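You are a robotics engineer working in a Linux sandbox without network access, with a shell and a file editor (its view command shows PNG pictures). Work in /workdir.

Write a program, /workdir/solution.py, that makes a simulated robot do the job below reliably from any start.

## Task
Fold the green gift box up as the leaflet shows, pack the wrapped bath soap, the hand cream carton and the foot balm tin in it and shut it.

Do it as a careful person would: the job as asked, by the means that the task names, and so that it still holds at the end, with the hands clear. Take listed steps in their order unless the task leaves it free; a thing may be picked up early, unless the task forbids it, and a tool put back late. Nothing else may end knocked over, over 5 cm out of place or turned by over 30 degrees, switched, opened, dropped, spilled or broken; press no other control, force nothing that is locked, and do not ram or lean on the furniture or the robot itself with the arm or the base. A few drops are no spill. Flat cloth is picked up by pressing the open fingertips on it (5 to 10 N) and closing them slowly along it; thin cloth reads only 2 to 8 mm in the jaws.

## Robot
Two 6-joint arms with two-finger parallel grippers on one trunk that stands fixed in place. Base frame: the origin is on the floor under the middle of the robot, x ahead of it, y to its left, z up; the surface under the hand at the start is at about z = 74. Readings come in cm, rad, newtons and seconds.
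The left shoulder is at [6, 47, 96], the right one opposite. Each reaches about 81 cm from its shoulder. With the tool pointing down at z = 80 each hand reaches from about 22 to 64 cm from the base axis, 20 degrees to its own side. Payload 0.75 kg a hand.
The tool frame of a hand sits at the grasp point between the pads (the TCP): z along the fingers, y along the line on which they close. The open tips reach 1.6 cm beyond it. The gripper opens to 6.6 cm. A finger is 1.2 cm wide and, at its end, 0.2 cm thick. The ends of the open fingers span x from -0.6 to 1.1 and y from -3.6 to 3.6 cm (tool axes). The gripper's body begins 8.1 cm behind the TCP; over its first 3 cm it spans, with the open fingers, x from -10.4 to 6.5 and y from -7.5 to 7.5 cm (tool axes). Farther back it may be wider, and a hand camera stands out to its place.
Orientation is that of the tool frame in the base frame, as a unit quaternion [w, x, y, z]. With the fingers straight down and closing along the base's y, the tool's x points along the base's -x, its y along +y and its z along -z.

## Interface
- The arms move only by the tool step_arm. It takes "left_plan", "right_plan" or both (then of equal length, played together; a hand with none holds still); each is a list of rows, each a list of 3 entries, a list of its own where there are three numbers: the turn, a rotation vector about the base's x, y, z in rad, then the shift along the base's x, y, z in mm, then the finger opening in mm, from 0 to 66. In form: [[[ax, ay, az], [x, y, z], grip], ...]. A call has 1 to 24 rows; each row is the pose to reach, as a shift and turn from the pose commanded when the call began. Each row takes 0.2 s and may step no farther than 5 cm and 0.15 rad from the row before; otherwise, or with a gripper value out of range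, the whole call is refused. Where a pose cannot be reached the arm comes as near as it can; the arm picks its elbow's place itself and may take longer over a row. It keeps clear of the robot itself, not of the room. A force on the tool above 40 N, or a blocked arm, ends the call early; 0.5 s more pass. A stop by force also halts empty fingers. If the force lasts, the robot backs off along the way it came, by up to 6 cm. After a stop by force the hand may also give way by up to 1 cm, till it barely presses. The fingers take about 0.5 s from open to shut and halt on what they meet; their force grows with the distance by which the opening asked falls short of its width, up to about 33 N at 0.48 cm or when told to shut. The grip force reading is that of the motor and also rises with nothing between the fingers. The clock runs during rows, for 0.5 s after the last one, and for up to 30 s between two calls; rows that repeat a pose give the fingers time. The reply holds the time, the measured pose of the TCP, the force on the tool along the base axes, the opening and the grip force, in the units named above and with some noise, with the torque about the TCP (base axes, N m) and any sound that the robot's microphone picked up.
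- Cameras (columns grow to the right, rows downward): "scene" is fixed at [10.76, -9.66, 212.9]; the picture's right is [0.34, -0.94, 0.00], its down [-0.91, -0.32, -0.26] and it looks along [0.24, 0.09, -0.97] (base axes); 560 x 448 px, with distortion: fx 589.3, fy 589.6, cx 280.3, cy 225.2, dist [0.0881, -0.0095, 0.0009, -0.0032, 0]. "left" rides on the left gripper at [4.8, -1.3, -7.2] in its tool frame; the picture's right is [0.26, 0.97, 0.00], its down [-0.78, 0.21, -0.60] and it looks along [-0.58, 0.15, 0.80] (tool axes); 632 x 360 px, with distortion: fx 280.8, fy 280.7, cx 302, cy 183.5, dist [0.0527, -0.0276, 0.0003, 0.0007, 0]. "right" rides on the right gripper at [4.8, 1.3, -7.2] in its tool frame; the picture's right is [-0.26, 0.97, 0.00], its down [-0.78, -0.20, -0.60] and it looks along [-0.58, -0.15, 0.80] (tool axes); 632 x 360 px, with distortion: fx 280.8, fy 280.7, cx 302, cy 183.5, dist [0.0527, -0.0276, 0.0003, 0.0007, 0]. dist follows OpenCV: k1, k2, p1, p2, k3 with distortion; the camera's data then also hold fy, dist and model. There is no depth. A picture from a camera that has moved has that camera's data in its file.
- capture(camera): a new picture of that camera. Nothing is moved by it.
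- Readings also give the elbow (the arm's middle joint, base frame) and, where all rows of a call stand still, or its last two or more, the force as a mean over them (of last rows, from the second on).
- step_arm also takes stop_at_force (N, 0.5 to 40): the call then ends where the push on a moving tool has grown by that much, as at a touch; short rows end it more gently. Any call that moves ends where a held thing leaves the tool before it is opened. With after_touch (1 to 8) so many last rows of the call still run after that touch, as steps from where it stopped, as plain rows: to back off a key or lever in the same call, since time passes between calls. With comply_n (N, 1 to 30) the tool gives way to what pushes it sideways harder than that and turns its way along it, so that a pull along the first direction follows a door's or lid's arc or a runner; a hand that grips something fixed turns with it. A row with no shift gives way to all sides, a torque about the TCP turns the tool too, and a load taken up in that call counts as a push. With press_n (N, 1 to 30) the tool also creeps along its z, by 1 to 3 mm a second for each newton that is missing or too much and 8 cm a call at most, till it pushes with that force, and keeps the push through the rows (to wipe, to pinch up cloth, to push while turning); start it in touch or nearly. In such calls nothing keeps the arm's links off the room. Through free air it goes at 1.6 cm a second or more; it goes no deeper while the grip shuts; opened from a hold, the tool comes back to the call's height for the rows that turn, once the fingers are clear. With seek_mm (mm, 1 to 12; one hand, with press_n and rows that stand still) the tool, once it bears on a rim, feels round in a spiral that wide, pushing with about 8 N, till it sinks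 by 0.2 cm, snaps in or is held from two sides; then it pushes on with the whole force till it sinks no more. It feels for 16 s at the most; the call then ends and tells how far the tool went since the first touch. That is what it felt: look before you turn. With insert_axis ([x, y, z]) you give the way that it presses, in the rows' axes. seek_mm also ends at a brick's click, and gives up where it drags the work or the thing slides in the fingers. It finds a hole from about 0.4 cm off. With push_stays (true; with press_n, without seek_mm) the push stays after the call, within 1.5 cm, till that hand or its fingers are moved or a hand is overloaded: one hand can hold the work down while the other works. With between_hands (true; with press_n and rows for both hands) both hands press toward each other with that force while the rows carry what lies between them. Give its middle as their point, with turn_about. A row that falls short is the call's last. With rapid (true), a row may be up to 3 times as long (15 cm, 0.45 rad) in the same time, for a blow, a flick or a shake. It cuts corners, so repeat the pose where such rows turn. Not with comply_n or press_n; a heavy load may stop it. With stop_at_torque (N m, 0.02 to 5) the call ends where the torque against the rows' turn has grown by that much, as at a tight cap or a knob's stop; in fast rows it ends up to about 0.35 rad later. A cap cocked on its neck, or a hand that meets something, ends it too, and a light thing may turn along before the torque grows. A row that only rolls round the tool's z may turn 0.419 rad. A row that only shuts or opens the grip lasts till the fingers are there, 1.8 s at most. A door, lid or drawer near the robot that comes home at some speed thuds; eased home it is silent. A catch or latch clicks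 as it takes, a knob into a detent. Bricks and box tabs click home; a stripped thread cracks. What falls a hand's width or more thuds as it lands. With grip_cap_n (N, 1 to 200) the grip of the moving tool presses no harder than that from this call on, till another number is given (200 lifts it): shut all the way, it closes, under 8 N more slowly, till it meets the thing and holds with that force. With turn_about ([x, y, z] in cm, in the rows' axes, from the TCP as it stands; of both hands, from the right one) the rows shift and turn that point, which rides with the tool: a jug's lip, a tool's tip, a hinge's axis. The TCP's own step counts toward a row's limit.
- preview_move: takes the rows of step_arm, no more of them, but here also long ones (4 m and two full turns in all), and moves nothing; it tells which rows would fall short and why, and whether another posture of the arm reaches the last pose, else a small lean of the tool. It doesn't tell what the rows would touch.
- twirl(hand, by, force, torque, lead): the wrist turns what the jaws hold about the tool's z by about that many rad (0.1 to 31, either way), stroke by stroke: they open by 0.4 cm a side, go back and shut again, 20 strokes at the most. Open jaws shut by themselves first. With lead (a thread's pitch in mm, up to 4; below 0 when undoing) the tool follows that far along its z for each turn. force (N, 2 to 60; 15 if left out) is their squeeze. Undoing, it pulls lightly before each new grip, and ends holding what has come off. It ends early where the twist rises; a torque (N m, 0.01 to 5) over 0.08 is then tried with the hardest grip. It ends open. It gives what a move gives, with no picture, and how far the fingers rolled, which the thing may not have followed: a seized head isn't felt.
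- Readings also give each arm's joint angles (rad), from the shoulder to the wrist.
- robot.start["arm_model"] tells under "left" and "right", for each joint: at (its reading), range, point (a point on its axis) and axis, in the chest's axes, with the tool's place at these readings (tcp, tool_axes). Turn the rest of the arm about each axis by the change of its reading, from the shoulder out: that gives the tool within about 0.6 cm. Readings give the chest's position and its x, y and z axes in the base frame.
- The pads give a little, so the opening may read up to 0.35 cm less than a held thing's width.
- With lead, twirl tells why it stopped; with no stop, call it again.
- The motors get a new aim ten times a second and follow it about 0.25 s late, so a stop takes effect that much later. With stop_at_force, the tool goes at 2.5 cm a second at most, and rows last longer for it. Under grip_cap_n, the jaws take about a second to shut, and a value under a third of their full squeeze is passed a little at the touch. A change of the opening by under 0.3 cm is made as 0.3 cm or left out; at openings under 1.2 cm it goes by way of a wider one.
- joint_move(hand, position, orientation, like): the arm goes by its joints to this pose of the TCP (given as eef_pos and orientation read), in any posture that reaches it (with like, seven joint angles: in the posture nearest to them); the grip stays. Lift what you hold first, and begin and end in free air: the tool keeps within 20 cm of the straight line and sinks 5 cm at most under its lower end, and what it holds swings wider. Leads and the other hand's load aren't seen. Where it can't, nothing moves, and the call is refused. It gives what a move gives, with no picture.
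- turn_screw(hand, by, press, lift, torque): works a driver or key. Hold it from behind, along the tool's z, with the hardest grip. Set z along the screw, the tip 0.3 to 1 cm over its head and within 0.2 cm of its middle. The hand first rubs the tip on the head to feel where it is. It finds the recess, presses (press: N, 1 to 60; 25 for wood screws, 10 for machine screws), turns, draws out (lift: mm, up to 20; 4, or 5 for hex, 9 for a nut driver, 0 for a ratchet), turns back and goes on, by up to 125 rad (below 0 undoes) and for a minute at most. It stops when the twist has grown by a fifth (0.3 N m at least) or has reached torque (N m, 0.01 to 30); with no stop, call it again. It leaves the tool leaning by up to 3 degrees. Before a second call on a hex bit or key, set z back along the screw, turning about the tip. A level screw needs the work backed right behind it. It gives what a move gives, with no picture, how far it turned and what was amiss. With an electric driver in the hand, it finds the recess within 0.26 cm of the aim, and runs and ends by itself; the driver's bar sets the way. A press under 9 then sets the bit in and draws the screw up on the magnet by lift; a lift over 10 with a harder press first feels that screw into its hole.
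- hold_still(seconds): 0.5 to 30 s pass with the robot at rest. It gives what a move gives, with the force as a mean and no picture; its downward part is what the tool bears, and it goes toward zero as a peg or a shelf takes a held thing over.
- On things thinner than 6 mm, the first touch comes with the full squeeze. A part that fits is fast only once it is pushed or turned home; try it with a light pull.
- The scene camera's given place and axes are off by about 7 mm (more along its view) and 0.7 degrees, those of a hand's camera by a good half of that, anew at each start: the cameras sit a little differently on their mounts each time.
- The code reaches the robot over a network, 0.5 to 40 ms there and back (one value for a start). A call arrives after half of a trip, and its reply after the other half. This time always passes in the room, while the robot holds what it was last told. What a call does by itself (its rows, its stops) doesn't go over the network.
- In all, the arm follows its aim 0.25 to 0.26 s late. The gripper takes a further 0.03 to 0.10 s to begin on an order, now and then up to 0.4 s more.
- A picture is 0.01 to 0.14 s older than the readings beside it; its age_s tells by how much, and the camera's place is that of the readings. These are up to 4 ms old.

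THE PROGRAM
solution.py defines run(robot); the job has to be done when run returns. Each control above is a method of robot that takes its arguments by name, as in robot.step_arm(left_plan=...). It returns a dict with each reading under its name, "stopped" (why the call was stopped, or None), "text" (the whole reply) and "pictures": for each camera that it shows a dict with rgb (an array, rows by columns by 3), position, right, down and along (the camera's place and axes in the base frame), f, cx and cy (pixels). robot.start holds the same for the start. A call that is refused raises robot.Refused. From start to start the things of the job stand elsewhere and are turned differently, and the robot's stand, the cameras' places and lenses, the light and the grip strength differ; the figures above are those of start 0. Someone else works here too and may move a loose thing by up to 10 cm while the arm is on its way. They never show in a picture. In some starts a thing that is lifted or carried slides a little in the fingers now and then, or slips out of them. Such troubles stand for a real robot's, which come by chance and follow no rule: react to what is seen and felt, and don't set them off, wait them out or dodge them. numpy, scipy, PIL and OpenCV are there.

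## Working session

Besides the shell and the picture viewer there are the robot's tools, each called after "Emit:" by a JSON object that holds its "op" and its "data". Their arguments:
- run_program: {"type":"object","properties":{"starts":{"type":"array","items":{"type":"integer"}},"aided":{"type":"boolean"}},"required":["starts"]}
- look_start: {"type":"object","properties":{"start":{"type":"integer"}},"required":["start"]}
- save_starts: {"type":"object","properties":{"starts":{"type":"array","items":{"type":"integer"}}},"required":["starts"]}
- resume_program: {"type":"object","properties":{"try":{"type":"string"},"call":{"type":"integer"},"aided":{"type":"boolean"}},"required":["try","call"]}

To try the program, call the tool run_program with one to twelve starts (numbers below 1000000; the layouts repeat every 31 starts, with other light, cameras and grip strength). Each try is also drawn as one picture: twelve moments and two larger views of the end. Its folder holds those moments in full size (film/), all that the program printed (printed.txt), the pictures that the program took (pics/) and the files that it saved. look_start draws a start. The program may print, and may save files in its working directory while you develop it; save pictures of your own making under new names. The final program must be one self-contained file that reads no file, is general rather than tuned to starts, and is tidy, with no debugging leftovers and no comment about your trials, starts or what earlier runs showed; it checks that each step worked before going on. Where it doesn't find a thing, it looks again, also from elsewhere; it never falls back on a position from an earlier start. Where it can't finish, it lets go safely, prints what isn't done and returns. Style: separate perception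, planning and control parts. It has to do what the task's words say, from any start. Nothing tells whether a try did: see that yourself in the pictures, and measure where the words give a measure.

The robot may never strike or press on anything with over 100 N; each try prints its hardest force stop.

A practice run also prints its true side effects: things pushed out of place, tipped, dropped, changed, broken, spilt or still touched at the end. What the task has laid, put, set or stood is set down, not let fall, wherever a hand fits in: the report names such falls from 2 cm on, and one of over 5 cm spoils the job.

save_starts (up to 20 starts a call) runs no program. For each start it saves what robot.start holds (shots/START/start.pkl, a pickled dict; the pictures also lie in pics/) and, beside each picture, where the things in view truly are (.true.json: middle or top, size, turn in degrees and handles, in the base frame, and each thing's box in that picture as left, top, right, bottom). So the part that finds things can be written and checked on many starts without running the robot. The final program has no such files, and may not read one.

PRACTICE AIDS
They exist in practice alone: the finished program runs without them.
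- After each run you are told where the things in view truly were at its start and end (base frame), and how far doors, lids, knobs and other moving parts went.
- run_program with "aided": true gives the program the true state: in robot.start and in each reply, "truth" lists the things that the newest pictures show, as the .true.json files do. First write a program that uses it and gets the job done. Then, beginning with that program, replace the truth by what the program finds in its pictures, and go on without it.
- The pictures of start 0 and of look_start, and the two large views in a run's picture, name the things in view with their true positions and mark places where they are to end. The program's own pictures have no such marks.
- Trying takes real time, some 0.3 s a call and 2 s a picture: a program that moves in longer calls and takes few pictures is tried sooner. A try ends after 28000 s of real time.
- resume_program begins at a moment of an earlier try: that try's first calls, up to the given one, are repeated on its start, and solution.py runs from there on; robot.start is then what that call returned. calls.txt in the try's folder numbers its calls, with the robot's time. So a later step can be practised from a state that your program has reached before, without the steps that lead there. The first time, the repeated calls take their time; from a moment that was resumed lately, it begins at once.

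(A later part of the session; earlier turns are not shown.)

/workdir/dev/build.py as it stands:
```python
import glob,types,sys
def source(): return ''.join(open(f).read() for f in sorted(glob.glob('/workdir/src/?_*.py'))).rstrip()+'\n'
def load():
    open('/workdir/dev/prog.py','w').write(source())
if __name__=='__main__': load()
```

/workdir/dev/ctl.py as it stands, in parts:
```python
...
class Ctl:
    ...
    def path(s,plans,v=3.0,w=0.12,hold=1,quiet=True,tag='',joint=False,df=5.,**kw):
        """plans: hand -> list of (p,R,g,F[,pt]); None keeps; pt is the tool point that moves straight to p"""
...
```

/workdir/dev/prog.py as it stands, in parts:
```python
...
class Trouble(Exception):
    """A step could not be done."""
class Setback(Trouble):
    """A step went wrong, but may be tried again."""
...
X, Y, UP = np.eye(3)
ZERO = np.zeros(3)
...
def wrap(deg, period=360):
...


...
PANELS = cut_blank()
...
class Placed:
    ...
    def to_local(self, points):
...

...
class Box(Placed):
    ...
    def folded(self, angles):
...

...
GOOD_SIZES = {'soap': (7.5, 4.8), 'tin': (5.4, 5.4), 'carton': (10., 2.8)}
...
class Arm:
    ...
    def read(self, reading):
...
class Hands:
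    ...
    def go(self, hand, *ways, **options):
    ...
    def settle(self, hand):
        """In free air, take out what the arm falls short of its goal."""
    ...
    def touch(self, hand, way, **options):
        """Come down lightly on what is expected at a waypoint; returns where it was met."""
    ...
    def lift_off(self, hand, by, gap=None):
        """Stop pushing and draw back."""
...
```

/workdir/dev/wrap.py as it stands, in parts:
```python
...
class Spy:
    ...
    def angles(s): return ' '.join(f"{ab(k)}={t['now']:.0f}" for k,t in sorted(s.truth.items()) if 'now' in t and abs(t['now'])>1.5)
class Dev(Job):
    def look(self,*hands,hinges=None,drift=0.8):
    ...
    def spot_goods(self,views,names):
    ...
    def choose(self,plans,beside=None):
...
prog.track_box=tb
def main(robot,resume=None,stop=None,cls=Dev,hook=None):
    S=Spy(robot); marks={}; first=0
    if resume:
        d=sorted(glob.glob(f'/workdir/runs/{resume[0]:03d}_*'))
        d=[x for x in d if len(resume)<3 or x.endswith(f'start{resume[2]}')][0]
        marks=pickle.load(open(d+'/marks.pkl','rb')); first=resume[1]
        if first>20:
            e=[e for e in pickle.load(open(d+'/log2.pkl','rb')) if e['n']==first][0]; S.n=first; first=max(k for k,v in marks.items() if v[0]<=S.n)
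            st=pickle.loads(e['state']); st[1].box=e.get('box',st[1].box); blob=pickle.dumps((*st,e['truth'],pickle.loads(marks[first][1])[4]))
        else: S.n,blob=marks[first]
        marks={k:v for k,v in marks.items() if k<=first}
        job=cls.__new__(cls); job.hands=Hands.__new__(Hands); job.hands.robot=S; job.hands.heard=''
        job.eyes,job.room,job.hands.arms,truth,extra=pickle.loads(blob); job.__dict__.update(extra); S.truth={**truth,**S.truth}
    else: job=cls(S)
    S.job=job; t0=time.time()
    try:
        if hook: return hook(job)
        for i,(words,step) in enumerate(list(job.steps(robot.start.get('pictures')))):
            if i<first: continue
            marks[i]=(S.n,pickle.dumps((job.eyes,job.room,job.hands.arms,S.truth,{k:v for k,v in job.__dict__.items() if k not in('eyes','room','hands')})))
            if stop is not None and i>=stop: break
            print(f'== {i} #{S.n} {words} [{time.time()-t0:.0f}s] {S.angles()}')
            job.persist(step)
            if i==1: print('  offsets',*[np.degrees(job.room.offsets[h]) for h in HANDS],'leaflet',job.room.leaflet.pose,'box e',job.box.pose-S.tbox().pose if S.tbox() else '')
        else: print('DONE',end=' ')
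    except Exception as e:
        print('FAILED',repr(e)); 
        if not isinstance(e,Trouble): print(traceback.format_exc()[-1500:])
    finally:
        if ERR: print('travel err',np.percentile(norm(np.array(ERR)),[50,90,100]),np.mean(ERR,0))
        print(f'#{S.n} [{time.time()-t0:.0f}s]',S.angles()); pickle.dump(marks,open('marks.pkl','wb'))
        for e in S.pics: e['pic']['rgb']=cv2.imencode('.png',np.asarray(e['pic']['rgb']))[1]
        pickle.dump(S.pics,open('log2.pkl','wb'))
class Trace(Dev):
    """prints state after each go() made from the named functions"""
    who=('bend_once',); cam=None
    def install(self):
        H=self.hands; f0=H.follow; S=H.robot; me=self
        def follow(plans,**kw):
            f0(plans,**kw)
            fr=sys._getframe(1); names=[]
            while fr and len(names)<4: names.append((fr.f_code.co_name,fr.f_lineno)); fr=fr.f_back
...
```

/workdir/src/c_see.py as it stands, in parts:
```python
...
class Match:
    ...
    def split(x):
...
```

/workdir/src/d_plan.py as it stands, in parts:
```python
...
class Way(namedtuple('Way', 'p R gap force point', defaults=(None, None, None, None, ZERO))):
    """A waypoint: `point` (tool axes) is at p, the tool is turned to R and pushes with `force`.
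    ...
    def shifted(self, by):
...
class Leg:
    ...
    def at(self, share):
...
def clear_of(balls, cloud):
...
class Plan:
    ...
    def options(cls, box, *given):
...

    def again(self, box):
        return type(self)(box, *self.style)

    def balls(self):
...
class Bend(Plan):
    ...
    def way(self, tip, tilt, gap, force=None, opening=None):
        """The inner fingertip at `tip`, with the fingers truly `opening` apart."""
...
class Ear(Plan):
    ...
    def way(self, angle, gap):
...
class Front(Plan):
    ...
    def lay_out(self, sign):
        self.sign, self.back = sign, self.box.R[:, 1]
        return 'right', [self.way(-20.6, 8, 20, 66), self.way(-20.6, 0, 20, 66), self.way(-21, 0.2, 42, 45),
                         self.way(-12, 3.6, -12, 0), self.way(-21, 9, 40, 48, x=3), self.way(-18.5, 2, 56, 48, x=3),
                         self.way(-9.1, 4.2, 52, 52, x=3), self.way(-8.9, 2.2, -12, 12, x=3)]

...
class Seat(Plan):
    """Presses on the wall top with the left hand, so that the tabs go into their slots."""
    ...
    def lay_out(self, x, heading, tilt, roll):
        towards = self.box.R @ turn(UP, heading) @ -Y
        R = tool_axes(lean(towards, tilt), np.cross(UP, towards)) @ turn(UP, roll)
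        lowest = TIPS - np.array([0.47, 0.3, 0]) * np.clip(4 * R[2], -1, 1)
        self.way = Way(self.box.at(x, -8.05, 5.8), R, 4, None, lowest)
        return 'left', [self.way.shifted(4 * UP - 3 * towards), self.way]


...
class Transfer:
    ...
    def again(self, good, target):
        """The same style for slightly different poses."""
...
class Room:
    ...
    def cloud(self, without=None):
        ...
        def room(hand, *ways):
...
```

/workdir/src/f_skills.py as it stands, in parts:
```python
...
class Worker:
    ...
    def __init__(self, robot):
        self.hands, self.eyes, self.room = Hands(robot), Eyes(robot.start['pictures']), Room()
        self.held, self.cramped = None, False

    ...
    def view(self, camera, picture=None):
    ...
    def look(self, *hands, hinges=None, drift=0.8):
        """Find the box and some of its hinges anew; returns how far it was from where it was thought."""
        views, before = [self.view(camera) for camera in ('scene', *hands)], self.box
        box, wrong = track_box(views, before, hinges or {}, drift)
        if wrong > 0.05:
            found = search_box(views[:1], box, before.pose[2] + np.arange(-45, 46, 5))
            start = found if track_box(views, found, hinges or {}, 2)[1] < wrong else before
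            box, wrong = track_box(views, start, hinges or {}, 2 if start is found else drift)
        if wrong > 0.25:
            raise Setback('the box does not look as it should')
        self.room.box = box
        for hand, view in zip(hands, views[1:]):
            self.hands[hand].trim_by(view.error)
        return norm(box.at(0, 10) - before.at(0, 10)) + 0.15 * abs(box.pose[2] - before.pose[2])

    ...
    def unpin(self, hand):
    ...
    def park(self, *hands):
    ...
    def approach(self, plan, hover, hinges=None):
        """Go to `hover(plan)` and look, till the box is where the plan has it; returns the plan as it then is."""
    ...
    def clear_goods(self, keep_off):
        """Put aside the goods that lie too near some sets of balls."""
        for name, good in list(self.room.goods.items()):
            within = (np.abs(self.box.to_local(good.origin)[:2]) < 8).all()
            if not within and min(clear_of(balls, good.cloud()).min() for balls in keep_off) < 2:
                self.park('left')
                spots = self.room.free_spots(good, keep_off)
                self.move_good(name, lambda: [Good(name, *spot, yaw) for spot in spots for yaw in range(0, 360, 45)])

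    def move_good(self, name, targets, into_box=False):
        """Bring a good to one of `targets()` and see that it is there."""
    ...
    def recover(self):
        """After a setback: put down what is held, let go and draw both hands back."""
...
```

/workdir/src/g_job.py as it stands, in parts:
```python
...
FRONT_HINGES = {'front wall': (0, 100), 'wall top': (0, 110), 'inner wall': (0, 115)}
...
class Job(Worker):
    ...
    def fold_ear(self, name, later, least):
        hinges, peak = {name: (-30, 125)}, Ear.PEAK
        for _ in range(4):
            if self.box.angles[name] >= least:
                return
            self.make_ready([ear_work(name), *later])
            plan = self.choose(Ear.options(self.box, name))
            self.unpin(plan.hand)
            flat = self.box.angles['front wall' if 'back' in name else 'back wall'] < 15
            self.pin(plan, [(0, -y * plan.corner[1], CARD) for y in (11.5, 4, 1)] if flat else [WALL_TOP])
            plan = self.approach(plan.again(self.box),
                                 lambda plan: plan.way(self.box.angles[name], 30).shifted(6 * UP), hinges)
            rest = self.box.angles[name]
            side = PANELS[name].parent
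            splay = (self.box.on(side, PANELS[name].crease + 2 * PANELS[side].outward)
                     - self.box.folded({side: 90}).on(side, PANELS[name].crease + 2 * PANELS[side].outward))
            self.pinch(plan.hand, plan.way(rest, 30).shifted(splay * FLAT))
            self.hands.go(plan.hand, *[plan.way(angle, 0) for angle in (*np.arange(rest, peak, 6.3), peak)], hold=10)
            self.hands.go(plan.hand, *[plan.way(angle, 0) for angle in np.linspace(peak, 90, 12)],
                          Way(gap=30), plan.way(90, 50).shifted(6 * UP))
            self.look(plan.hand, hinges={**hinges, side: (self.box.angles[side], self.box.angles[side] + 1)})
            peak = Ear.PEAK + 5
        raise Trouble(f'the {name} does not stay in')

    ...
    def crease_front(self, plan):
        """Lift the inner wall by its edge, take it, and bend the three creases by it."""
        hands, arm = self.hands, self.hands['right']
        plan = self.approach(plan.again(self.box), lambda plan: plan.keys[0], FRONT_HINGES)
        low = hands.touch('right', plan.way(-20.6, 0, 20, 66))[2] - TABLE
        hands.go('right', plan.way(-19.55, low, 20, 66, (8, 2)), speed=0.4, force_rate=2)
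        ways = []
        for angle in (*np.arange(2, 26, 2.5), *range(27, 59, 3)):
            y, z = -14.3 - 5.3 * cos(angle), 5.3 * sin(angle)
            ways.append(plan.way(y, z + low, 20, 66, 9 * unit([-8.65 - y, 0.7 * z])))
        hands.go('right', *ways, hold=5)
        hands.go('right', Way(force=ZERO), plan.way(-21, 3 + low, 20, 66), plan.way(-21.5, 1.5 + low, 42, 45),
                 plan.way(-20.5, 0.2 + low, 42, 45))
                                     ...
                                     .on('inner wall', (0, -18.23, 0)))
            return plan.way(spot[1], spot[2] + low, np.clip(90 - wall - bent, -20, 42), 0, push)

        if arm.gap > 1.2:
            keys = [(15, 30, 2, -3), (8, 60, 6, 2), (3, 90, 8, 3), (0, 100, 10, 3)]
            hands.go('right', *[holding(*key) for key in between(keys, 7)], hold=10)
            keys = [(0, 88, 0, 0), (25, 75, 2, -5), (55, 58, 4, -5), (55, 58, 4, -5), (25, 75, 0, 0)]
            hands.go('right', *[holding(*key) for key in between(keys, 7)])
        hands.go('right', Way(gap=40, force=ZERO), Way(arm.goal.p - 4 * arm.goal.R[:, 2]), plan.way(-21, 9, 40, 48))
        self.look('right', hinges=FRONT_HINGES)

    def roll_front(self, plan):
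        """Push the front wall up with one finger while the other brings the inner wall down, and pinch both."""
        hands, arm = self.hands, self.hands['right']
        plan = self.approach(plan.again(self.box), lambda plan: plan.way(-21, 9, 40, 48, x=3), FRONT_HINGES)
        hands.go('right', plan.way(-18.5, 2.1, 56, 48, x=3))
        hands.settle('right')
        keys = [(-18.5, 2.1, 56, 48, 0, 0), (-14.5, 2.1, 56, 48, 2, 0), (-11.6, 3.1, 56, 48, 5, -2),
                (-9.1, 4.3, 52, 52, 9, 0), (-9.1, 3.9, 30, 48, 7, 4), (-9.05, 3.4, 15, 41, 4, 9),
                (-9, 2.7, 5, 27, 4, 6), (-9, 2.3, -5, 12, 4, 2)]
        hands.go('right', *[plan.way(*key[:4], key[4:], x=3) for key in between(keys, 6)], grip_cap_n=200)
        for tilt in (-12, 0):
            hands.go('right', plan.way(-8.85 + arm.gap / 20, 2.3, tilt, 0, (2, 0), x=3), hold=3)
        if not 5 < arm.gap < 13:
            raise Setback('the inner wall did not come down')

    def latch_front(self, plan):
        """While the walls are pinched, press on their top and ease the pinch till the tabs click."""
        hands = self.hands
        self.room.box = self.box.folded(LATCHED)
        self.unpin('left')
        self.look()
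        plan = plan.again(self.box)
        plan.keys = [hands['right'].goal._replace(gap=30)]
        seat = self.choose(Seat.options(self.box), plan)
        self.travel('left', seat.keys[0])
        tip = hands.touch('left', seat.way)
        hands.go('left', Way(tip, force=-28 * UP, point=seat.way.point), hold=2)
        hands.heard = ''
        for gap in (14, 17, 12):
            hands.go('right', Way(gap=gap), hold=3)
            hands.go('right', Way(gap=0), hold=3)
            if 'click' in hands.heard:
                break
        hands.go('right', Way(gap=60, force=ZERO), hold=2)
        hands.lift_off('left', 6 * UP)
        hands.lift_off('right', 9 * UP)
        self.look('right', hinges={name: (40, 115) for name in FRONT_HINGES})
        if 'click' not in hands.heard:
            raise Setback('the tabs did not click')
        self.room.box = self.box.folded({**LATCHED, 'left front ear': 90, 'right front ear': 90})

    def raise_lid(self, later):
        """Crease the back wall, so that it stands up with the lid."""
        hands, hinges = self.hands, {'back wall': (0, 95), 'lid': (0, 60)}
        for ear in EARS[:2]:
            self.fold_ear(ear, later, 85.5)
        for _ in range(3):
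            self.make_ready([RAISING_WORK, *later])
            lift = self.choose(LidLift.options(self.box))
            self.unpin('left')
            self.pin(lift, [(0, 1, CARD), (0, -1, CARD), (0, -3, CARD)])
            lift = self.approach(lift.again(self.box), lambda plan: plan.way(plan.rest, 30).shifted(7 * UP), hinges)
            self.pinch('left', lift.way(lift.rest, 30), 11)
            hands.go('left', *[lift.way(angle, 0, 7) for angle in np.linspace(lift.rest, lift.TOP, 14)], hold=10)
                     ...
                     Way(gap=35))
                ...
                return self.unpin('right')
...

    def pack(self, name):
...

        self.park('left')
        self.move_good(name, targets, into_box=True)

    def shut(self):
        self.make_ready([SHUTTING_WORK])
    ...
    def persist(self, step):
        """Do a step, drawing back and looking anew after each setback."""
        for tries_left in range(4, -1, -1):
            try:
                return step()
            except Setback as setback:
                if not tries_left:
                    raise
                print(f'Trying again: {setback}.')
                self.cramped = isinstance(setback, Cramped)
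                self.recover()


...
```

View /workdir/tmp/v.png

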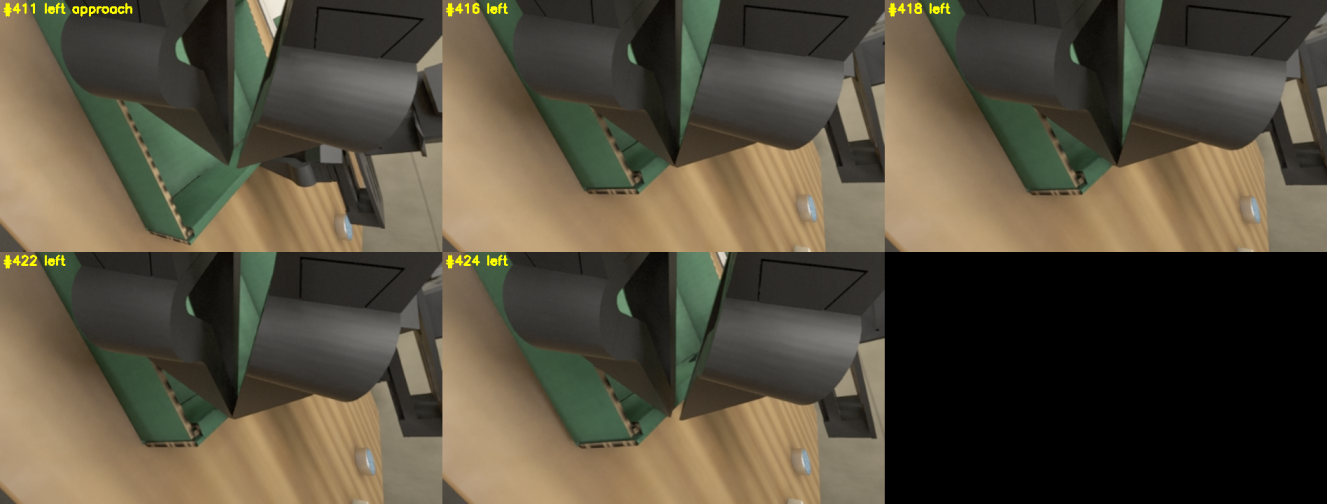

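```bash
cd /workdir; cat src/c_see.py
```

```text
# ---------------------------------------------------------------- perception

NO_RIMS = np.zeros((0, 4, 3))
CARD_COLOUR = np.array([0.283, 0.42, 0.297])
LEFT_MOUNT = (np.array([4.83, -1.28, -7.2]),
              np.array([[0.2563, -0.7757, -0.5768], [0.9666, 0.2057, 0.1528], [0.0002, -0.5967, 0.8025]]))
MOUNTS = {'left': LEFT_MOUNT,
          'right': (LEFT_MOUNT[0] * [1, -1, 1], LEFT_MOUNT[1] * np.outer([1, -1, 1], [-1, 1, 1]))}


def doubt(cm, deg):
    """Standard deviations of a pose's shift and rotation vector."""
    return np.r_[[cm] * 3, [np.radians(deg)] * 3]


def camera_pose(picture):
    return np.array(picture['position']), np.c_[picture['right'], picture['down'], picture['along']]


def colour_gains(pictures):
    """Channel gains that give the card its known colour, or None if no card shows."""
    rgb = np.vstack([p['rgb'][::3, ::3].reshape(-1, 3) for p in pictures]).astype(float)
    card = rgb[(rgb[:, 1] - rgb[:, 0] > 0.085 * (rgb.sum(1) + 15)) & (rgb[:, 1] > 60)]
    if len(card) < 100:
        return None
    return CARD_COLOUR / np.median(card / card.sum(1, keepdims=True), axis=0)


class View:
    """An undistorted picture, the colours of its pixels and the camera that took it.

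    `error` is a small move of the camera about `pivot` that a fit may find, and `doubt`
    says how large it is expected to be.  A hand camera's pivot is the tool's point.
    """

    def __init__(self, picture, gains, position, axes, pivot=None, shrink=1):
        K = np.array([[picture['f'], 0, picture['cx']], [0, picture['fy'], picture['cy']], [0, 0, 1.]])
        rgb = cv2.undistort(np.asarray(picture['rgb']), K, np.array(picture['dist'], float))
        rgb = cv2.resize(rgb.astype(np.float32), None, fx=1 / shrink, fy=1 / shrink, interpolation=cv2.INTER_AREA)
        self.focus, self.centre = np.diag(K)[:2] / shrink, (K[:2, 2] + 0.5) / shrink - 0.5
        self.position, self.axes = position, axes
        self.pivot = position if pivot is None else pivot
        self.error, self.doubt = np.zeros(6), np.zeros(6)
        red, green, blue = np.moveaxis(cv2.GaussianBlur(rgb, (0, 0), 0.5) * np.float32(gains), -1, 0)
        self.light = red + green + blue + 15
        self.green = (green - red) / self.light
        self.yellow = (red + green - 2 * blue) / 2 / self.light
        self.vivid = 0.476 * self.green + 0.879 * self.yellow
        self.free = np.ones(self.light.shape, np.float32)

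    def camera(self, error=None):
        error = self.error if error is None else error
        R = from_rotvec(error[3:])
        return self.pivot + error[:3] + R @ (self.position - self.pivot), R @ self.axes

    def project(self, points, error=None):
        position, axes = self.camera(error)
        local = (points - position) @ axes
        return local[..., :2] / np.maximum(local[..., 2:], 0.3) * self.focus + self.centre

    def on_level(self, pixels, z=TABLE):
        """Where the rays of these pixels meet a level plane."""
        position, axes = self.camera()
        flat = (np.asarray(pixels, float) - self.centre) / self.focus
        rays = np.concatenate([flat, np.ones_like(flat[..., :1])], -1) @ axes.T
        return position + rays * (z - position[2]) / np.minimum(rays[..., 2:], -0.05)

    def hide_fingers(self, R, gap):
        """Leave out what the fingers cover, since they mirror the colours around them."""
        finger = np.array([(-0.3, -0.1, 1.7), (0.95, -0.1, 1.7), (0.95, 0.35, 1.7), (-0.3, 0.35, 1.7),
                           (-1.6, 0, -1.9), (1.6, 0, -1.4), (1.6, 1.6, -1.4), (-1.6, 2, -1.9),
                           (-3.2, 0, -5), (-3.2, 5, -5), (2.6, 4.5, -4.5), (2.2, 0, -4.5)])
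        for side in (-1, 1):
            points = self.pivot + ((finger + Y * gap / 20) * (1, side, 1)) @ R.T
            cv2.fillConvexPoly(self.free, cv2.convexHull(self.project(points).astype(np.int32)), 0)

    def hide(self, thing):
        self.free *= self.draw(thing.solids(), NO_RIMS, None, (0, 0, *self.light.shape[::-1])) < 0

    def card_evidence(self):
        """Per pixel: +1 for green card to -1 for table or cut edge, and how much that counts."""
        return (np.clip((self.green - 0.005) / 0.09, -1, 1),
                np.clip((self.vivid - 0.06) / 0.025, 0, 1) * np.clip(self.light / 30 - 2, 0, 1) * self.free)

    def wood(self):
        return (self.green < -0.055) & (self.vivid > 0.07) & (self.light > 130)

    def draw(self, solids, rims, error, window):
        """The picture these pieces would give within a window: +1 on them, -1 beside them."""
        fine, (x0, y0, x1, y1) = 3, window
        position, axes = self.camera(error)
        canvas = np.zeros(((y1 - y0) * fine, (x1 - x0) * fine), np.uint8)

        def pixels(local):
            spots = local[..., :2] / local[..., 2:] * self.focus + self.centre - (x0, y0)
            return np.round(((spots + 0.5) * fine - 0.5) * 8).astype(np.int32)

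        for solid in solids:
            a = (solid - position) @ axes
            if a[..., 2].min() < 1:
                b = np.roll(a, 1, axis=1)
                cut = (a[..., 2] < 1) != (b[..., 2] < 1)
                share = (1 - a[cut][:, 2:]) / (b[cut] - a[cut])[:, 2:]
                a = np.vstack([a[a[..., 2] >= 1], a[cut] + share * (b[cut] - a[cut])])
            if a.size:
                cv2.fillConvexPoly(canvas, cv2.convexHull(pixels(a.reshape(-1, 3))), 255, shift=3)
        local = (rims - position) @ axes
        cv2.fillPoly(canvas, list(pixels(local[local[..., 2].min(1) > 1])), 0, shift=3)
        return cv2.resize(canvas, (x1 - x0, y1 - y0), interpolation=cv2.INTER_AREA).astype(np.float32) / 127.5 - 1


class Match:
    """Compares drawings of one thing with the evidence in one view."""

    def __init__(self, view, evidence, thing, border):
        self.view = view
        points = np.vstack([solid.reshape(-1, 3) for solid in thing.solids()])
        spots, size = view.project(points), np.array(view.light.shape[::-1])
        x0, y0 = np.clip(spots.min(0) - border, 0, size - 8).astype(int)
        x1, y1 = np.clip(spots.max(0) + border, (x0 + 8, y0 + 8), size).astype(int)
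        self.window = (x0, y0, x1, y1)
        self.seen, self.weight = (layer[y0:y1, x0:x1].astype(np.float32) for layer in evidence)
        self.range = np.percentile(norm(points - view.position), 20)

    def sight(self, thing):
        return thing.rims_in_sight(self.view.camera()[0]) if isinstance(thing, Box) else None

    def residual(self, thing, sight, error=None, blur=0.7):
        rims = NO_RIMS if sight is None else thing.rims()[sight]
        drawn = cv2.GaussianBlur(self.view.draw(thing.solids(), rims, error, self.window), (0, 0), 0.7)
        misfit = (drawn - self.seen) * self.weight
        if blur >= 2:
            misfit = cv2.resize(misfit, None, fx=1 / blur, fy=1 / blur, interpolation=cv2.INTER_AREA)
        return cv2.GaussianBlur(misfit, (0, 0), 1.2 if blur >= 2 else blur).ravel()

    def cost(self, thing):
        return float(np.square(self.residual(thing, self.sight(thing))).sum())


def wrong_share(matches, thing):
    """The share of the thing's area on which drawings and pictures disagree; 1 if it is hardly seen."""
    areas = [(m.weight * (m.seen > 0)).sum() for m in matches]
    shares = [(np.abs(m.residual(thing, m.sight(thing))) > 1.2).sum() / area
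              for m, area in zip(matches, areas) if area > 40]
    return np.mean(shares) if shares else 1.


def align(matches, build, spread, lever, blurs):
    """Fit the numbers x of a thing `build(x)`, and the views' errors, to the pictures.

    x starts from zero with standard deviations `spread`; a unit of x moves the thing's
    edges by about `lever` cm.  Returns x and the information matrix of the whole fit.
    """
    count = len(spread)
    sigma = np.concatenate([spread] + [np.maximum(m.view.doubt, 1e-7) for m in matches])
    x = np.concatenate([np.zeros(count)] + [m.view.error for m in matches])
    for blur in blurs:
        information, pull = np.diag(sigma ** -2.), -x / sigma ** 2 * (sigma > 1e-6)
        thing = build(x[:count])
        for i, match in enumerate(matches):
            own = np.arange(6) + count + 6 * i
            columns = [k for k in [*range(count), *own] if sigma[k] > 1e-6]
            sight, step = match.sight(thing), 0.6 * max(blur, 1) * match.range / match.view.focus[0]
            levers = np.r_[lever, np.tile([1, 1, 1] + [match.range] * 3, len(matches))]

            def residual(k=0, by=0.):
                z = x + by * (np.arange(len(x)) == k)
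                return match.residual(build(z[:count]) if by and k < count else thing, sight, z[own], blur)

            J = np.array([(residual(k, step / levers[k]) - residual(k, -step / levers[k])) * levers[k] / 2 / step
                          for k in columns], float)
            information[np.ix_(columns, columns)] += 0.15 * J @ J.T
            pull[columns] -= 0.15 * J @ residual()
        x = x + np.linalg.solve(information, pull)
        for i, match in enumerate(matches):
            match.view.error = x[count + 6 * i:count + 6 * i + 6]
    return x[:count], information


def fit_pose(matches, thing, cm, deg, blurs):
    x, _ = align(matches, lambda x: thing.moved(thing.pose + x), [cm, cm, deg], [1, 1, 0.2], blurs)
    return thing.moved(thing.pose + x)


def search_box(views, box, yaws):
    """The place and turn, anywhere on the table, at which the box best covers the green."""
    xs, ys = np.arange(-20., 100), np.arange(-80., 100)
    grid = np.stack(np.meshgrid(xs, ys, [TABLE]), -1)[:, :, 0]
    plans = [cv2.remap(np.multiply(*view.card_evidence()).astype(np.float32),
                       view.project(grid).astype(np.float32), None, cv2.INTER_LINEAR) for view in views]
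    best = []
    for yaw in yaws:
        cover = 0
        for view, plan in zip(views, plans):
            stamp = np.zeros((101, 101), np.float32)
            for solid in box.moved((*box.pose[:2], yaw)).solids():
                shadow = view.on_level(view.project(solid.reshape(-1, 3)))[:, :2] - box.pose[:2] + 50
                cv2.fillConvexPoly(stamp, cv2.convexHull(np.round(shadow * 8).astype(np.int32)), 1, shift=3)
            cover = cover + cv2.filter2D(plan, -1, stamp, borderType=cv2.BORDER_CONSTANT)
        _, score, _, (column, row) = cv2.minMaxLoc(cover)
        best.append((score, xs[column], ys[row], yaw))
    return box.moved(max(best)[1:])


def track_box(views, box, hinges, drift):
    """Refit the box after it may have drifted; `hinges` gives the range each named one may be in.

    The first view is the scene camera's.  Also returns the share of the green that does not fit.
    """
    for view in views:
        view.error = np.zeros(6)
    matches = [Match(view, view.card_evidence(), box, 40) for view in views]
    box = fit_pose(matches[:1], box, drift, 3 * drift, (6, 3, 3, 2) if drift > 1 else (3, 2))
    names = list(hinges)
    for name in names * min(len(names), 2):
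        tried = [box.folded({name: angle}) for angle in np.arange(*hinges[name], 3.)]
        box = min(tried, key=lambda b: sum(match.cost(b) for match in matches))

    def build(x):
        return Box(*(box.pose + x[:3]), {**box.angles, **{n: box.angles[n] + d for n, d in zip(names, x[3:])}})

    x, _ = align(matches, build, [0.5, 0.5, 1.5] + [6] * len(names), [1, 1, 0.2] + [0.1] * len(names),
                 (4, 3, 2, 2, 1, 1, 0.7))
    return build(x), wrong_share(matches, build(x))


def find_mount(hand, pictures, gap):
    """How a hand camera really sits, from the edges of the fingers in its pictures."""
    inner, inner_root = np.array([-0.14, -0.05, 1.61]), np.array([-1.38, 0.29, -1.9])
    outer, outer_root = np.array([0.81, 0.23, 1.61]), np.array([1.44, 1.45, -1.4])
    edges = [(inner, inner_root, np.linspace(0.06, 0.95, 10)), (outer, outer_root, np.linspace(0.06, 0.8, 10)),
             (inner, np.array([0.81, -0.04, 1.61]), np.linspace(0.25, 0.75, 4))]
    middle = (inner + inner_root + outer + outer_root) / 4
    spots, ahead, within = np.moveaxis(np.array([
        (np.array([a + (b - a) * t, a + (b - a) * (t + 0.01), middle]) + Y * gap / 20) * (1, side, 1)
        for side in (1, -1) for a, b, shares in edges for t in shares]), 1, 0)
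    views = [View(picture, np.ones(3), *MOUNTS[hand]) for picture in pictures]
    lights, view, sigma = [gaussian_filter(v.light / 3, 0.6) for v in views], views[0], doubt(0.35, 0.23)
    for reach in (28, 20, 10, 5, 3, 3):
        pixels = view.project(spots)
        normals = (view.project(ahead) - pixels)[:, ::-1] * (1, -1)
        normals *= (np.sign(((pixels - view.project(within)) * normals).sum(1)) / norm(normals))[:, None]
        steps = np.arange(-reach, reach + 0.01, 0.5)
        lines = pixels[:, None] + steps[:, None] * normals[:, None]
        found = []
        for light in lights:
            level = map_coordinates(light, [lines[..., 1], lines[..., 0]], order=1, mode='nearest')
            rise = level[:, 2:] - level[:, :-2]
            peak = (rise / (level[:, 1:-1] + 20)).argmax(1)[:, None]
            weight = np.maximum(rise, 0) ** 2 * (np.abs(np.arange(rise.shape[1]) - peak) < 4) + 1e-9
            found.append((weight @ steps[1:-1] / weight.sum(1), np.take_along_axis(rise, peak, 1)[:, 0] > 4))

        def misfit(error):
            shift = ((view.project(spots, error) - pixels) * normals).sum(1)
            return np.concatenate([(shift - edge) * clear * 2 for edge, clear in found] + [error / sigma])

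        view.error = least_squares(misfit, view.error, loss='soft_l1', f_scale=2, x_scale=sigma).x
    return view.camera()


def sight_tool(view, R, blank):
    """The tool's pose in the flat blank's axes as one picture gives it, with a weight matrix."""
    view.doubt = doubt(1.5, 5)
    match = Match(view, view.card_evidence(), blank, 80)
    _, information = align([match], lambda x: blank, [], [], (14, 14, 10, 10, 6, 6, 3, 3, 2, 1, 1, 0.7))
    if wrong_share([match], blank) > 0.03:
        return None
    spread = np.linalg.inv(information) + np.diag(doubt(0.12, 0.25) ** 2)
    return (blank.to_local(view.pivot + view.error[:3]), blank.R.T @ from_rotvec(view.error[3:]) @ R,
            np.linalg.cholesky(np.linalg.inv(spread)).T)


def solve_offsets(sightings, blank):
    """The joints' zero errors and the blank's pose that agree best with all sightings."""
    sigma = np.r_[1.5, 1.5, 1., np.tile(np.radians([4, 2.3, 2.3, 6, 3, 6]), 2)]

    def split(x):
        return Placed(*(blank.pose + x[:3])), {'left': x[3:9], 'right': x[9:]}

    def misfit(x):
        place, offsets = split(x)
        errors = [x / sigma]
        for hand, q, (p_seen, R_seen, weight) in sightings:
            p, R = forward(hand, q + offsets[hand])
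            errors.append(weight @ np.r_[p - place.to_base(p_seen), to_rotvec(R @ (place.R @ R_seen).T)])
        return np.concatenate(errors)

    place, offsets = split(least_squares(misfit, np.zeros(15), loss='soft_l1', f_scale=1.5, x_scale=sigma).x)
    return blank.moved(place.pose), offsets


def blobs(mask, closing):
    """The outlines of a mask's patches, the largest first."""
    mask = cv2.morphologyEx(mask.astype(np.uint8), cv2.MORPH_CLOSE, np.ones((closing, closing), np.uint8))
    return sorted(cv2.findContours(mask, cv2.RETR_EXTERNAL, cv2.CHAIN_APPROX_NONE)[0], key=cv2.contourArea)[::-1]


def filled(view, outline):
    return cv2.fillConvexPoly(np.zeros(view.light.shape, np.float32), cv2.convexHull(outline), 1)


class Tabletop:
    """The part of the table that the scene camera sees, as a convex outline."""

    def __init__(self, view):
        top = cv2.morphologyEx((view.wood() | (view.green > 0.08)).astype(np.uint8), cv2.MORPH_OPEN, np.ones((5, 5)))
        wood = view.wood() & (top > 0)
        corners = [view.on_level(np.argwhere(wood & (filled(view, outline) > 0))[:, ::-1])
                   for outline in blobs(top, 3) if cv2.contourArea(outline) > 2500]
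        corners = np.vstack([c for c in corners if len(c) and np.median(c[:, 0]) > 20])[:, :2]
        self.outline = cv2.convexHull(corners.astype(np.float32))[:, 0].astype(float)

    def inside(self, points):
        """How far within the edge points are."""
        along = np.roll(self.outline, -1, 0) - self.outline
        inward = along[:, ::-1] * (-1, 1) / norm(along)[:, None]
        return (points[..., :2] @ inward.T - (self.outline * inward).sum(1)).min(-1)


def pale(view):
    """Pixels that are as light as paper, judged by the table's wood."""
    paper = 1.2 * np.median(view.light[view.wood()]) if view.wood().any() else 400
    return (view.light > paper) & (np.abs(view.green + 0.015) < 0.04) & (view.yellow < 0.115)


def find_leaflet(views):
    """The pose in which the sheet best covers paper and its margin does not, or None."""
    def patch(across, heights):
        return np.array([(z * Leaflet.SLOPE - (z == 0) * 1.2, y, z) for y in across for z in heights])

    sheet = patch(np.linspace(-20, 20, 13), (1, 2.5, 8, 14, 20, 25))
    margin = np.vstack([patch(np.linspace(-20, 20, 21), (0,)), patch((-22.2, 22.2), np.linspace(1, 25, 12))])
    points, shares = np.vstack([sheet, margin]), np.r_[[1 / len(sheet)] * len(sheet), [-1 / len(margin)] * len(margin)]
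    papers = [cv2.morphologyEx(pale(v).astype(np.float32), cv2.MORPH_CLOSE, np.ones((9, 9))) for v in views]
    best, reach = np.array([68., 8., 0.]), np.array([32., 52., 60.])
    for step, blur in ((2.5, 4), (1., 2), (0.4, 1)):
        axes = [np.arange(-r, r + 0.01, s) + b for b, r, s in zip(best, reach, (step, step, 3 * step))]
        poses = np.stack(np.meshgrid(*axes), -1).reshape(-1, 3).astype(np.float32)
        spots = points @ np.swapaxes(turn(UP, poses[:, 2]), 1, 2) + np.c_[poses[:, :2], [TABLE] * len(poses)][:, None]
        score = 0
        for view, paper in zip(views, papers):
            evidence = cv2.GaussianBlur((paper - view.wood()) * view.free, (0, 0), blur)
            score += cv2.remap(evidence, view.project(spots).astype(np.float32), None, cv2.INTER_LINEAR) @ shares
        best, reach = poses[score.argmax()], 2 * np.array([step, step, 3 * step])
    return Leaflet(*best) if score.max() > 0.6 else None


def good_mask(view, name):
    if name == 'tin':
        return (view.yellow < -0.035) & (view.green > 0.015) & (view.light > 120)
    if name == 'carton':
        return (view.green < -0.055) & (view.vivid < 0.045) & (view.light > 170)
    return pale(view) & (view.yellow > 0.03)


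def find_good(view, name, allowed):
    """A good's pose from its colour and outline, or None; `allowed(point)` limits where."""
    mask = good_mask(view, name) & (view.free > 0)
    closing = max(3, int(0.9 * view.focus[0] / (view.position[2] - TABLE)))
    found = []
    for outline in blobs(cv2.morphologyEx(mask.astype(np.uint8), cv2.MORPH_OPEN, np.ones((2, 2))), closing)[:8]:
        top = view.on_level(outline[:, 0], TABLE + GOOD_HEIGHT)[:, :2].astype(np.float32)
        middle, (a, b), yaw = cv2.minAreaRect(top)
        good = Good(name, *middle, yaw if a > b else yaw + 90)
        if not 0.35 < a * b / good.length / good.width < 3 or not allowed(good.origin):
            continue
        patch = filled(view, outline)
        evidence = (2 * patch - 1, np.maximum(patch, (view.vivid > 0.07) | (name == 'tin')) * view.free)
        match = Match(view, evidence, good, 25)
        good = fit_pose([match], good, 3, 1e-7 if name == 'tin' else 30, (3, 3, 2, 2, 1, 1))
        found.append((wrong_share([match], good), good))
    share, good = min(found, key=lambda f: f[0], default=(1, None))
    return good if share < 0.2 else None


class Eyes:
    """What is known of the cameras; turns their pictures into views."""

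    def __init__(self, pictures):
        self.scene = camera_pose(pictures['scene'])
        self.mounts, self.gains = dict(MOUNTS), dict.fromkeys(pictures, np.ones(3))
        for camera, picture in pictures.items():
            self.balance(camera, [picture])

    def balance(self, camera, pictures):
        gains = colour_gains(pictures)
        if gains is not None:
            self.gains[camera] = gains

    def scene_view(self, picture):
        return View(picture, self.gains['scene'], *self.scene)

    def hand_view(self, hand, picture, q, gap):
        (p, R), (position, axes) = forward(hand, q), self.mounts[hand]
        view = View(picture, self.gains[hand], p + R @ position, R @ axes, pivot=p, shrink=2)
        view.hide_fingers(R, gap)
        view.doubt = doubt(0.25, 0.5)
        return view

    def calibrate(self, shots, scene, blank, leaflet):
        """From pictures of the flat blank, find the cameras' places; returns the blank and the joints' errors.

        Each shot is a hand, its joint readings and its picture, taken with open fingers.
        """
        for hand in HANDS:
            pictures = [picture for taker, _, picture in shots if taker == hand]
            self.balance(hand, pictures)
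            self.mounts[hand] = find_mount(hand, pictures, 66)
        offsets = dict.fromkeys(HANDS, np.zeros(6))
        for _ in range(3):
            sightings = []
            for hand, q, picture in shots:
                view = self.hand_view(hand, picture, q + offsets[hand], 66)
                view.hide(leaflet)
                sighting = sight_tool(view, forward(hand, q + offsets[hand])[1], blank)
                sightings += [(hand, q, sighting)] if sighting else []
            blank, offsets = solve_offsets(sightings, blank)
        if min(sum(taker == hand for taker, *_ in sightings) for hand in HANDS) < 3:
            raise Setback('the hand cameras do not show the flat box clearly')
        scene.doubt = doubt(0.8, 0.7)
        align([Match(scene, scene.card_evidence(), blank, 40)], lambda x: blank, [], [], (6, 6, 3, 3, 2, 1, 1, 0.7))
        self.scene = scene.camera()
        return blank, offsets
```

```bash
cd /workdir; python3 - <<'E'
s=open('src/g_job.py').read()
a=s.index('        for _ in range(4):\n            if sum(self.box.angles[name] for name in FRONT_HINGES)'); b=s.index('        low = hands.touch(\'right\', plan.way(-20.6, 0, 20, 66))')
s=s[:a]+'''        for _ in range(5):
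            plan = self.approach(plan.again(self.box), lambda plan: plan.keys[0], FRONT_HINGES)
            if sum(self.box.angles[name] for name in FRONT_HINGES) > 42:
                self.roll_front(plan)
                return self.latch_front(plan)
            self.crease_front(plan)
        raise Trouble('the front wall does not come up')

    def crease_front(self, plan):
        """Lift the inner wall by its edge, take it, and bend the three creases by it."""
        hands, arm = self.hands, self.hands['right']
        hands.go('right', plan.way(-22, 4, 20, 66), hold=0)
'''+s[b:]
s=s.replace("""Way(arm.goal.p - 4 * arm.goal.R[:, 2]), plan.way(-21, 9, 40, 48))
        self.look('right', hinges=FRONT_HINGES)
""","""Way(arm.goal.p - 4 * arm.goal.R[:, 2]), plan.keys[0])
""")
a=s.index("        plan = self.approach(plan.again(self.box), lambda plan: plan.way(-21, 9, 40, 48, x=3), FRONT_HINGES)"); b=s.index("                (-9.1, 4.3, 52, 52, 9, 0)")
s=s[:a]+'''        hands.go('right', plan.way(-22, 6, 50, 20, x=3), plan.way(-22, 2.1, 56, 20, x=3))
        hands.settle('right')
        keys = [(-22, 2.1, 56, 20, 0, 0), (-15, 2.1, 56, 24, 1, 0), (-11.6, 3.1, 56, 44, 5, -2),
'''+s[b:]
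a=s.index("        self.unpin('left')\n        self.look()\n"); b=s.index("    def raise_lid(")
s=s[:a]+'''        self.unpin('left')
        plan = plan.again(self.box)
        plan.keys = [hands['right'].goal._replace(gap=30)]
        seat = self.approach(self.choose(Seat.options(self.box), plan), lambda plan: plan.keys[0])
        hands.heard = ''
        for shift in (0, -0.25, 0.2, -0.5):
            tip = hands.touch('left', seat.way.shifted(shift * plan.back))
            hands.go('left', Way(tip, force=-28 * UP, point=seat.way.point), hold=2)
            for gap in (11, 15):
                if 'click' not in hands.heard:
                    hands.go('right', Way(gap=gap), hold=3)
                    hands.go('right', Way(gap=0), hold=3)
            hands.lift_off('left', -3 * seat.way.R[:, 2])
            if 'click' in hands.heard:
                break
        hands.go('left', seat.keys[0], hold=0)
        hands.go('right', Way(gap=60, force=ZERO), hold=2)
        hands.lift_off('right', 9 * UP)
        if 'click' not in hands.heard:
            raise Setback('the tabs did not click')
        self.room.box = self.box.folded({'left front ear': 90, 'right front ear': 90})
        self.look('right')

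'''+s[b:]
s=s.replace("""        for tries_left in range(4, -1, -1):
            try:
                return step()
            except Setback as setback:
                if not tries_left:
                    raise
                print(f'Trying again: {setback}.')
                self.cramped = isinstance(setback, Cramped)
                self.recover()
""","""        self.loose = {}
        for tries in range(6):
            try:
                if tries:
                    self.recover()
                if tries and self.room.goods:
                    self.look(hinges=self.loose, drift=2)
                return step()
            except Setback as setback:
                if tries == 5:
                    raise
                print(f'Trying again: {setback}.')
                self.cramped = isinstance(setback, Cramped)
""")
s=s.replace("""        self.park('left')
        self.move_good(name, targets, into_box=True)
""","""        self.park('left')
        self.move_good(name, targets, into_box=True)
        self.packed.add(name)
""")
open('src/g_job.py','w').write(s)

s=open('src/d_plan.py').read()
s=s.replace("""        return 'right', [self.way(-20.6, 8, 20, 66), self.way(-20.6, 0, 20, 66), self.way(-21, 0.2, 42, 45),
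                         self.way(-12, 3.6, -12, 0), self.way(-21, 9, 40, 48, x=3), self.way(-18.5, 2, 56, 48, x=3),
""","""        return 'right', [self.way(-21.5, 9, 38, 48), self.way(-20.6, 0, 20, 66), self.way(-21, 0.2, 42, 45),
                         self.way(-12, 3.6, -12, 0), self.way(-22, 2, 56, 20, x=3),
""")
s=s.replace("self.box.at(x, -8.05, 5.8)","self.box.at(x, -8.3, 5.8)")
s=s.replace("""    def again(self, box):
        return type(self)(box, *self.style)
""","""    def again(self, box):
        return type(self)(box, *self.style)
""")
open('src/d_plan.py','w').write(s)

s=open('src/f_skills.py').read()
s=s.replace("self.held, self.cramped = None, False","self.held, self.cramped, self.loose, self.packed = None, False, {}, set()")
s=s.replace("""        views, before = [self.view(camera) for camera in ('scene', *hands)], self.box
""","""        views, before = [self.view(camera) for camera in ('scene', *hands)], self.box
        self.loose.update(hinges or {})
""")
s=s.replace("""        for name, good in list(self.room.goods.items()):
            within = (np.abs(self.box.to_local(good.origin)[:2]) < 8).all()
            if not within and min(clear_of(balls, good.cloud()).min() for balls in keep_off) < 2:
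""","""        names = [name for name in GOOD_SIZES if name not in self.packed]
        if names:
            self.spot_goods([self.view('scene')], names)
        for name in names:
            good = self.room.goods.get(name)
            if good is None or min(clear_of(balls, good.cloud()).min() for balls in keep_off) < 2:
""")
open('src/f_skills.py','w').write(s)

s=open('src/c_see.py').read()
s=s.replace("""    names = list(hinges)
    for name in names * min(len(names), 2):
        tried = [box.folded({name: angle}) for angle in np.arange(*hinges[name], 3.)]
        box = min(tried, key=lambda b: sum(match.cost(b) for match in matches))
""","""    names = list(hinges)

    def cost(box):
        return sum(match.cost(box) for match in matches)

    if any(PANELS[name].parent in names for name in names) and len(names) < 4:
        coarse = [np.arange(*hinges[name], 3. + 6 * len(names)) for name in names]
        box = min([box] + [box.folded(dict(zip(names, angles))) for angles in itertools.product(*coarse)], key=cost)
    for name in names * min(len(names), 2):
        box = min([box.folded({name: angle}) for angle in np.arange(*hinges[name], 3.)], key=cost)
""")
open('src/c_see.py','w').write(s)

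s=open('dev/wrap.py').read()
s=s.replace("    S.job=job; t0=time.time()\n","    S.job=job; t0=time.time()\n    for k,v in dict(loose={},packed=set()).items(): job.__dict__.setdefault(k,v)\n    import builtins; P=builtins.print; logf=open('log.txt','w')\n    if quiet: builtins.print=lambda *a,**k:P(*a,**{**k,'file':logf,'flush':True})\n")
s=s.replace("def main(robot,resume=None,stop=None,cls=Dev,hook=None):","def main(robot,resume=None,stop=None,cls=Dev,hook=None,quiet=False):")
s=s.replace("        pickle.dump(S.pics,open('log2.pkl','wb'))\n","        pickle.dump(S.pics,open('log2.pkl','wb'))\n        if quiet:\n            builtins.print=P; logf.close(); L=open('log.txt').read().split('\\n'); step=''\n            for l in L:\n                if l.startswith('=='): step=l.split()[1]\n                if l.startswith(('Trying','FAILED')): print(step,l[:110])\n            print(L[-2])\n")
open('dev/wrap.py','w').write(s)
E
python3 dev/build.py
cat > solution.py <<'E'
import sys; sys.path.insert(0,'/workdir/dev')
from wrap import *
class T(Trace):
    who=('roll_front','latch_front'); cam='scene'; show=('front wall','wall top','inner wall')
    def persist(self,step): self.install(); return step()
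def run(robot): main(robot,resume=(77,8),cls=T,stop=9)
E
python3 - <<'E'
import pickle; L=pickle.load(open('/workdir/tmp/layouts.pkl','rb')); print(type(L)); k=list(L)[0] if isinstance(L,dict) else 0; print(L[k])
E
```

```text
<class 'dict'>
(array([40.7,  4.2, 21. ]), array([[ 98.2251358 ,  31.95981979],
       [ 98.16883087,  36.80262756],
       [ 98.10472107,  37.92653656],
       [ 98.01670837,  38.18045044],
       [ 97.57660675,  39.45007324],
       [ 95.19946289,  46.30770111],
       [ 93.96648407,  49.86462021],
       [ 93.70223999,  50.62691498],
       [ 93.17371368,  52.15161133],
       [ 86.98583221,  69.06263733],
       [ 83.00202179,  79.61564636],
       [ 82.54533386,  79.9947052 ],
       [ 80.88386536,  80.10956573],
       [ 66.89624786,  80.25263977],
       [ 64.43130493,  80.23304749],
       [ 58.34994888,  80.18470764],
       [ 54.16049957,  80.15140533],
       [ 53.0579834 ,  79.89902496],
       [ 42.02496719,  74.80378723],
       [ 41.78128052,  74.68497467],
       [ 39.83982086,  73.73838043],
       [ 35.99924469,  71.8658371 ],
       [ 24.12170219,  66.07472229],
       [ 23.4397583 ,  65.74222565],
       [ 22.71991539,  63.24816895],
       [ 22.65351105,  62.68124008],
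       [ 22.58716774,  62.11483002],
       [ 22.70571327, -33.67311859],
       [ 22.93080902, -46.29773712],
       [ 22.94321251, -46.99334717],
       [ 23.24115372, -47.84510803],
       [ 30.7818203 , -60.11458206],
       [ 33.60581207, -60.14076996],
       [ 58.91779327, -59.98357391],
       [ 64.61048889, -59.91952133],
       [ 67.21287537, -59.82785416],
       [ 67.45848846, -59.77305222],
       [ 68.44309235, -59.55335236],
       [ 69.18383789, -59.38806534],
       [ 85.2078476 , -55.8125267 ],
       [ 89.42517853, -54.87148666],
       [ 90.48921967, -54.63405991],
       [ 90.75584412, -54.57456589],
       [ 97.96505737, -52.706707  ],
       [ 98.07134247, -52.16418076],
       [ 98.20780945, -47.44953537]]), array([72.        ,  2.79999995,  4.5       ]), {'soap': array([ 64., -24.,  92.]), 'carton': array([ 50.7, -21.6,  21. ]), 'tin': array([ 45.2, -30. , -66. ])})
```

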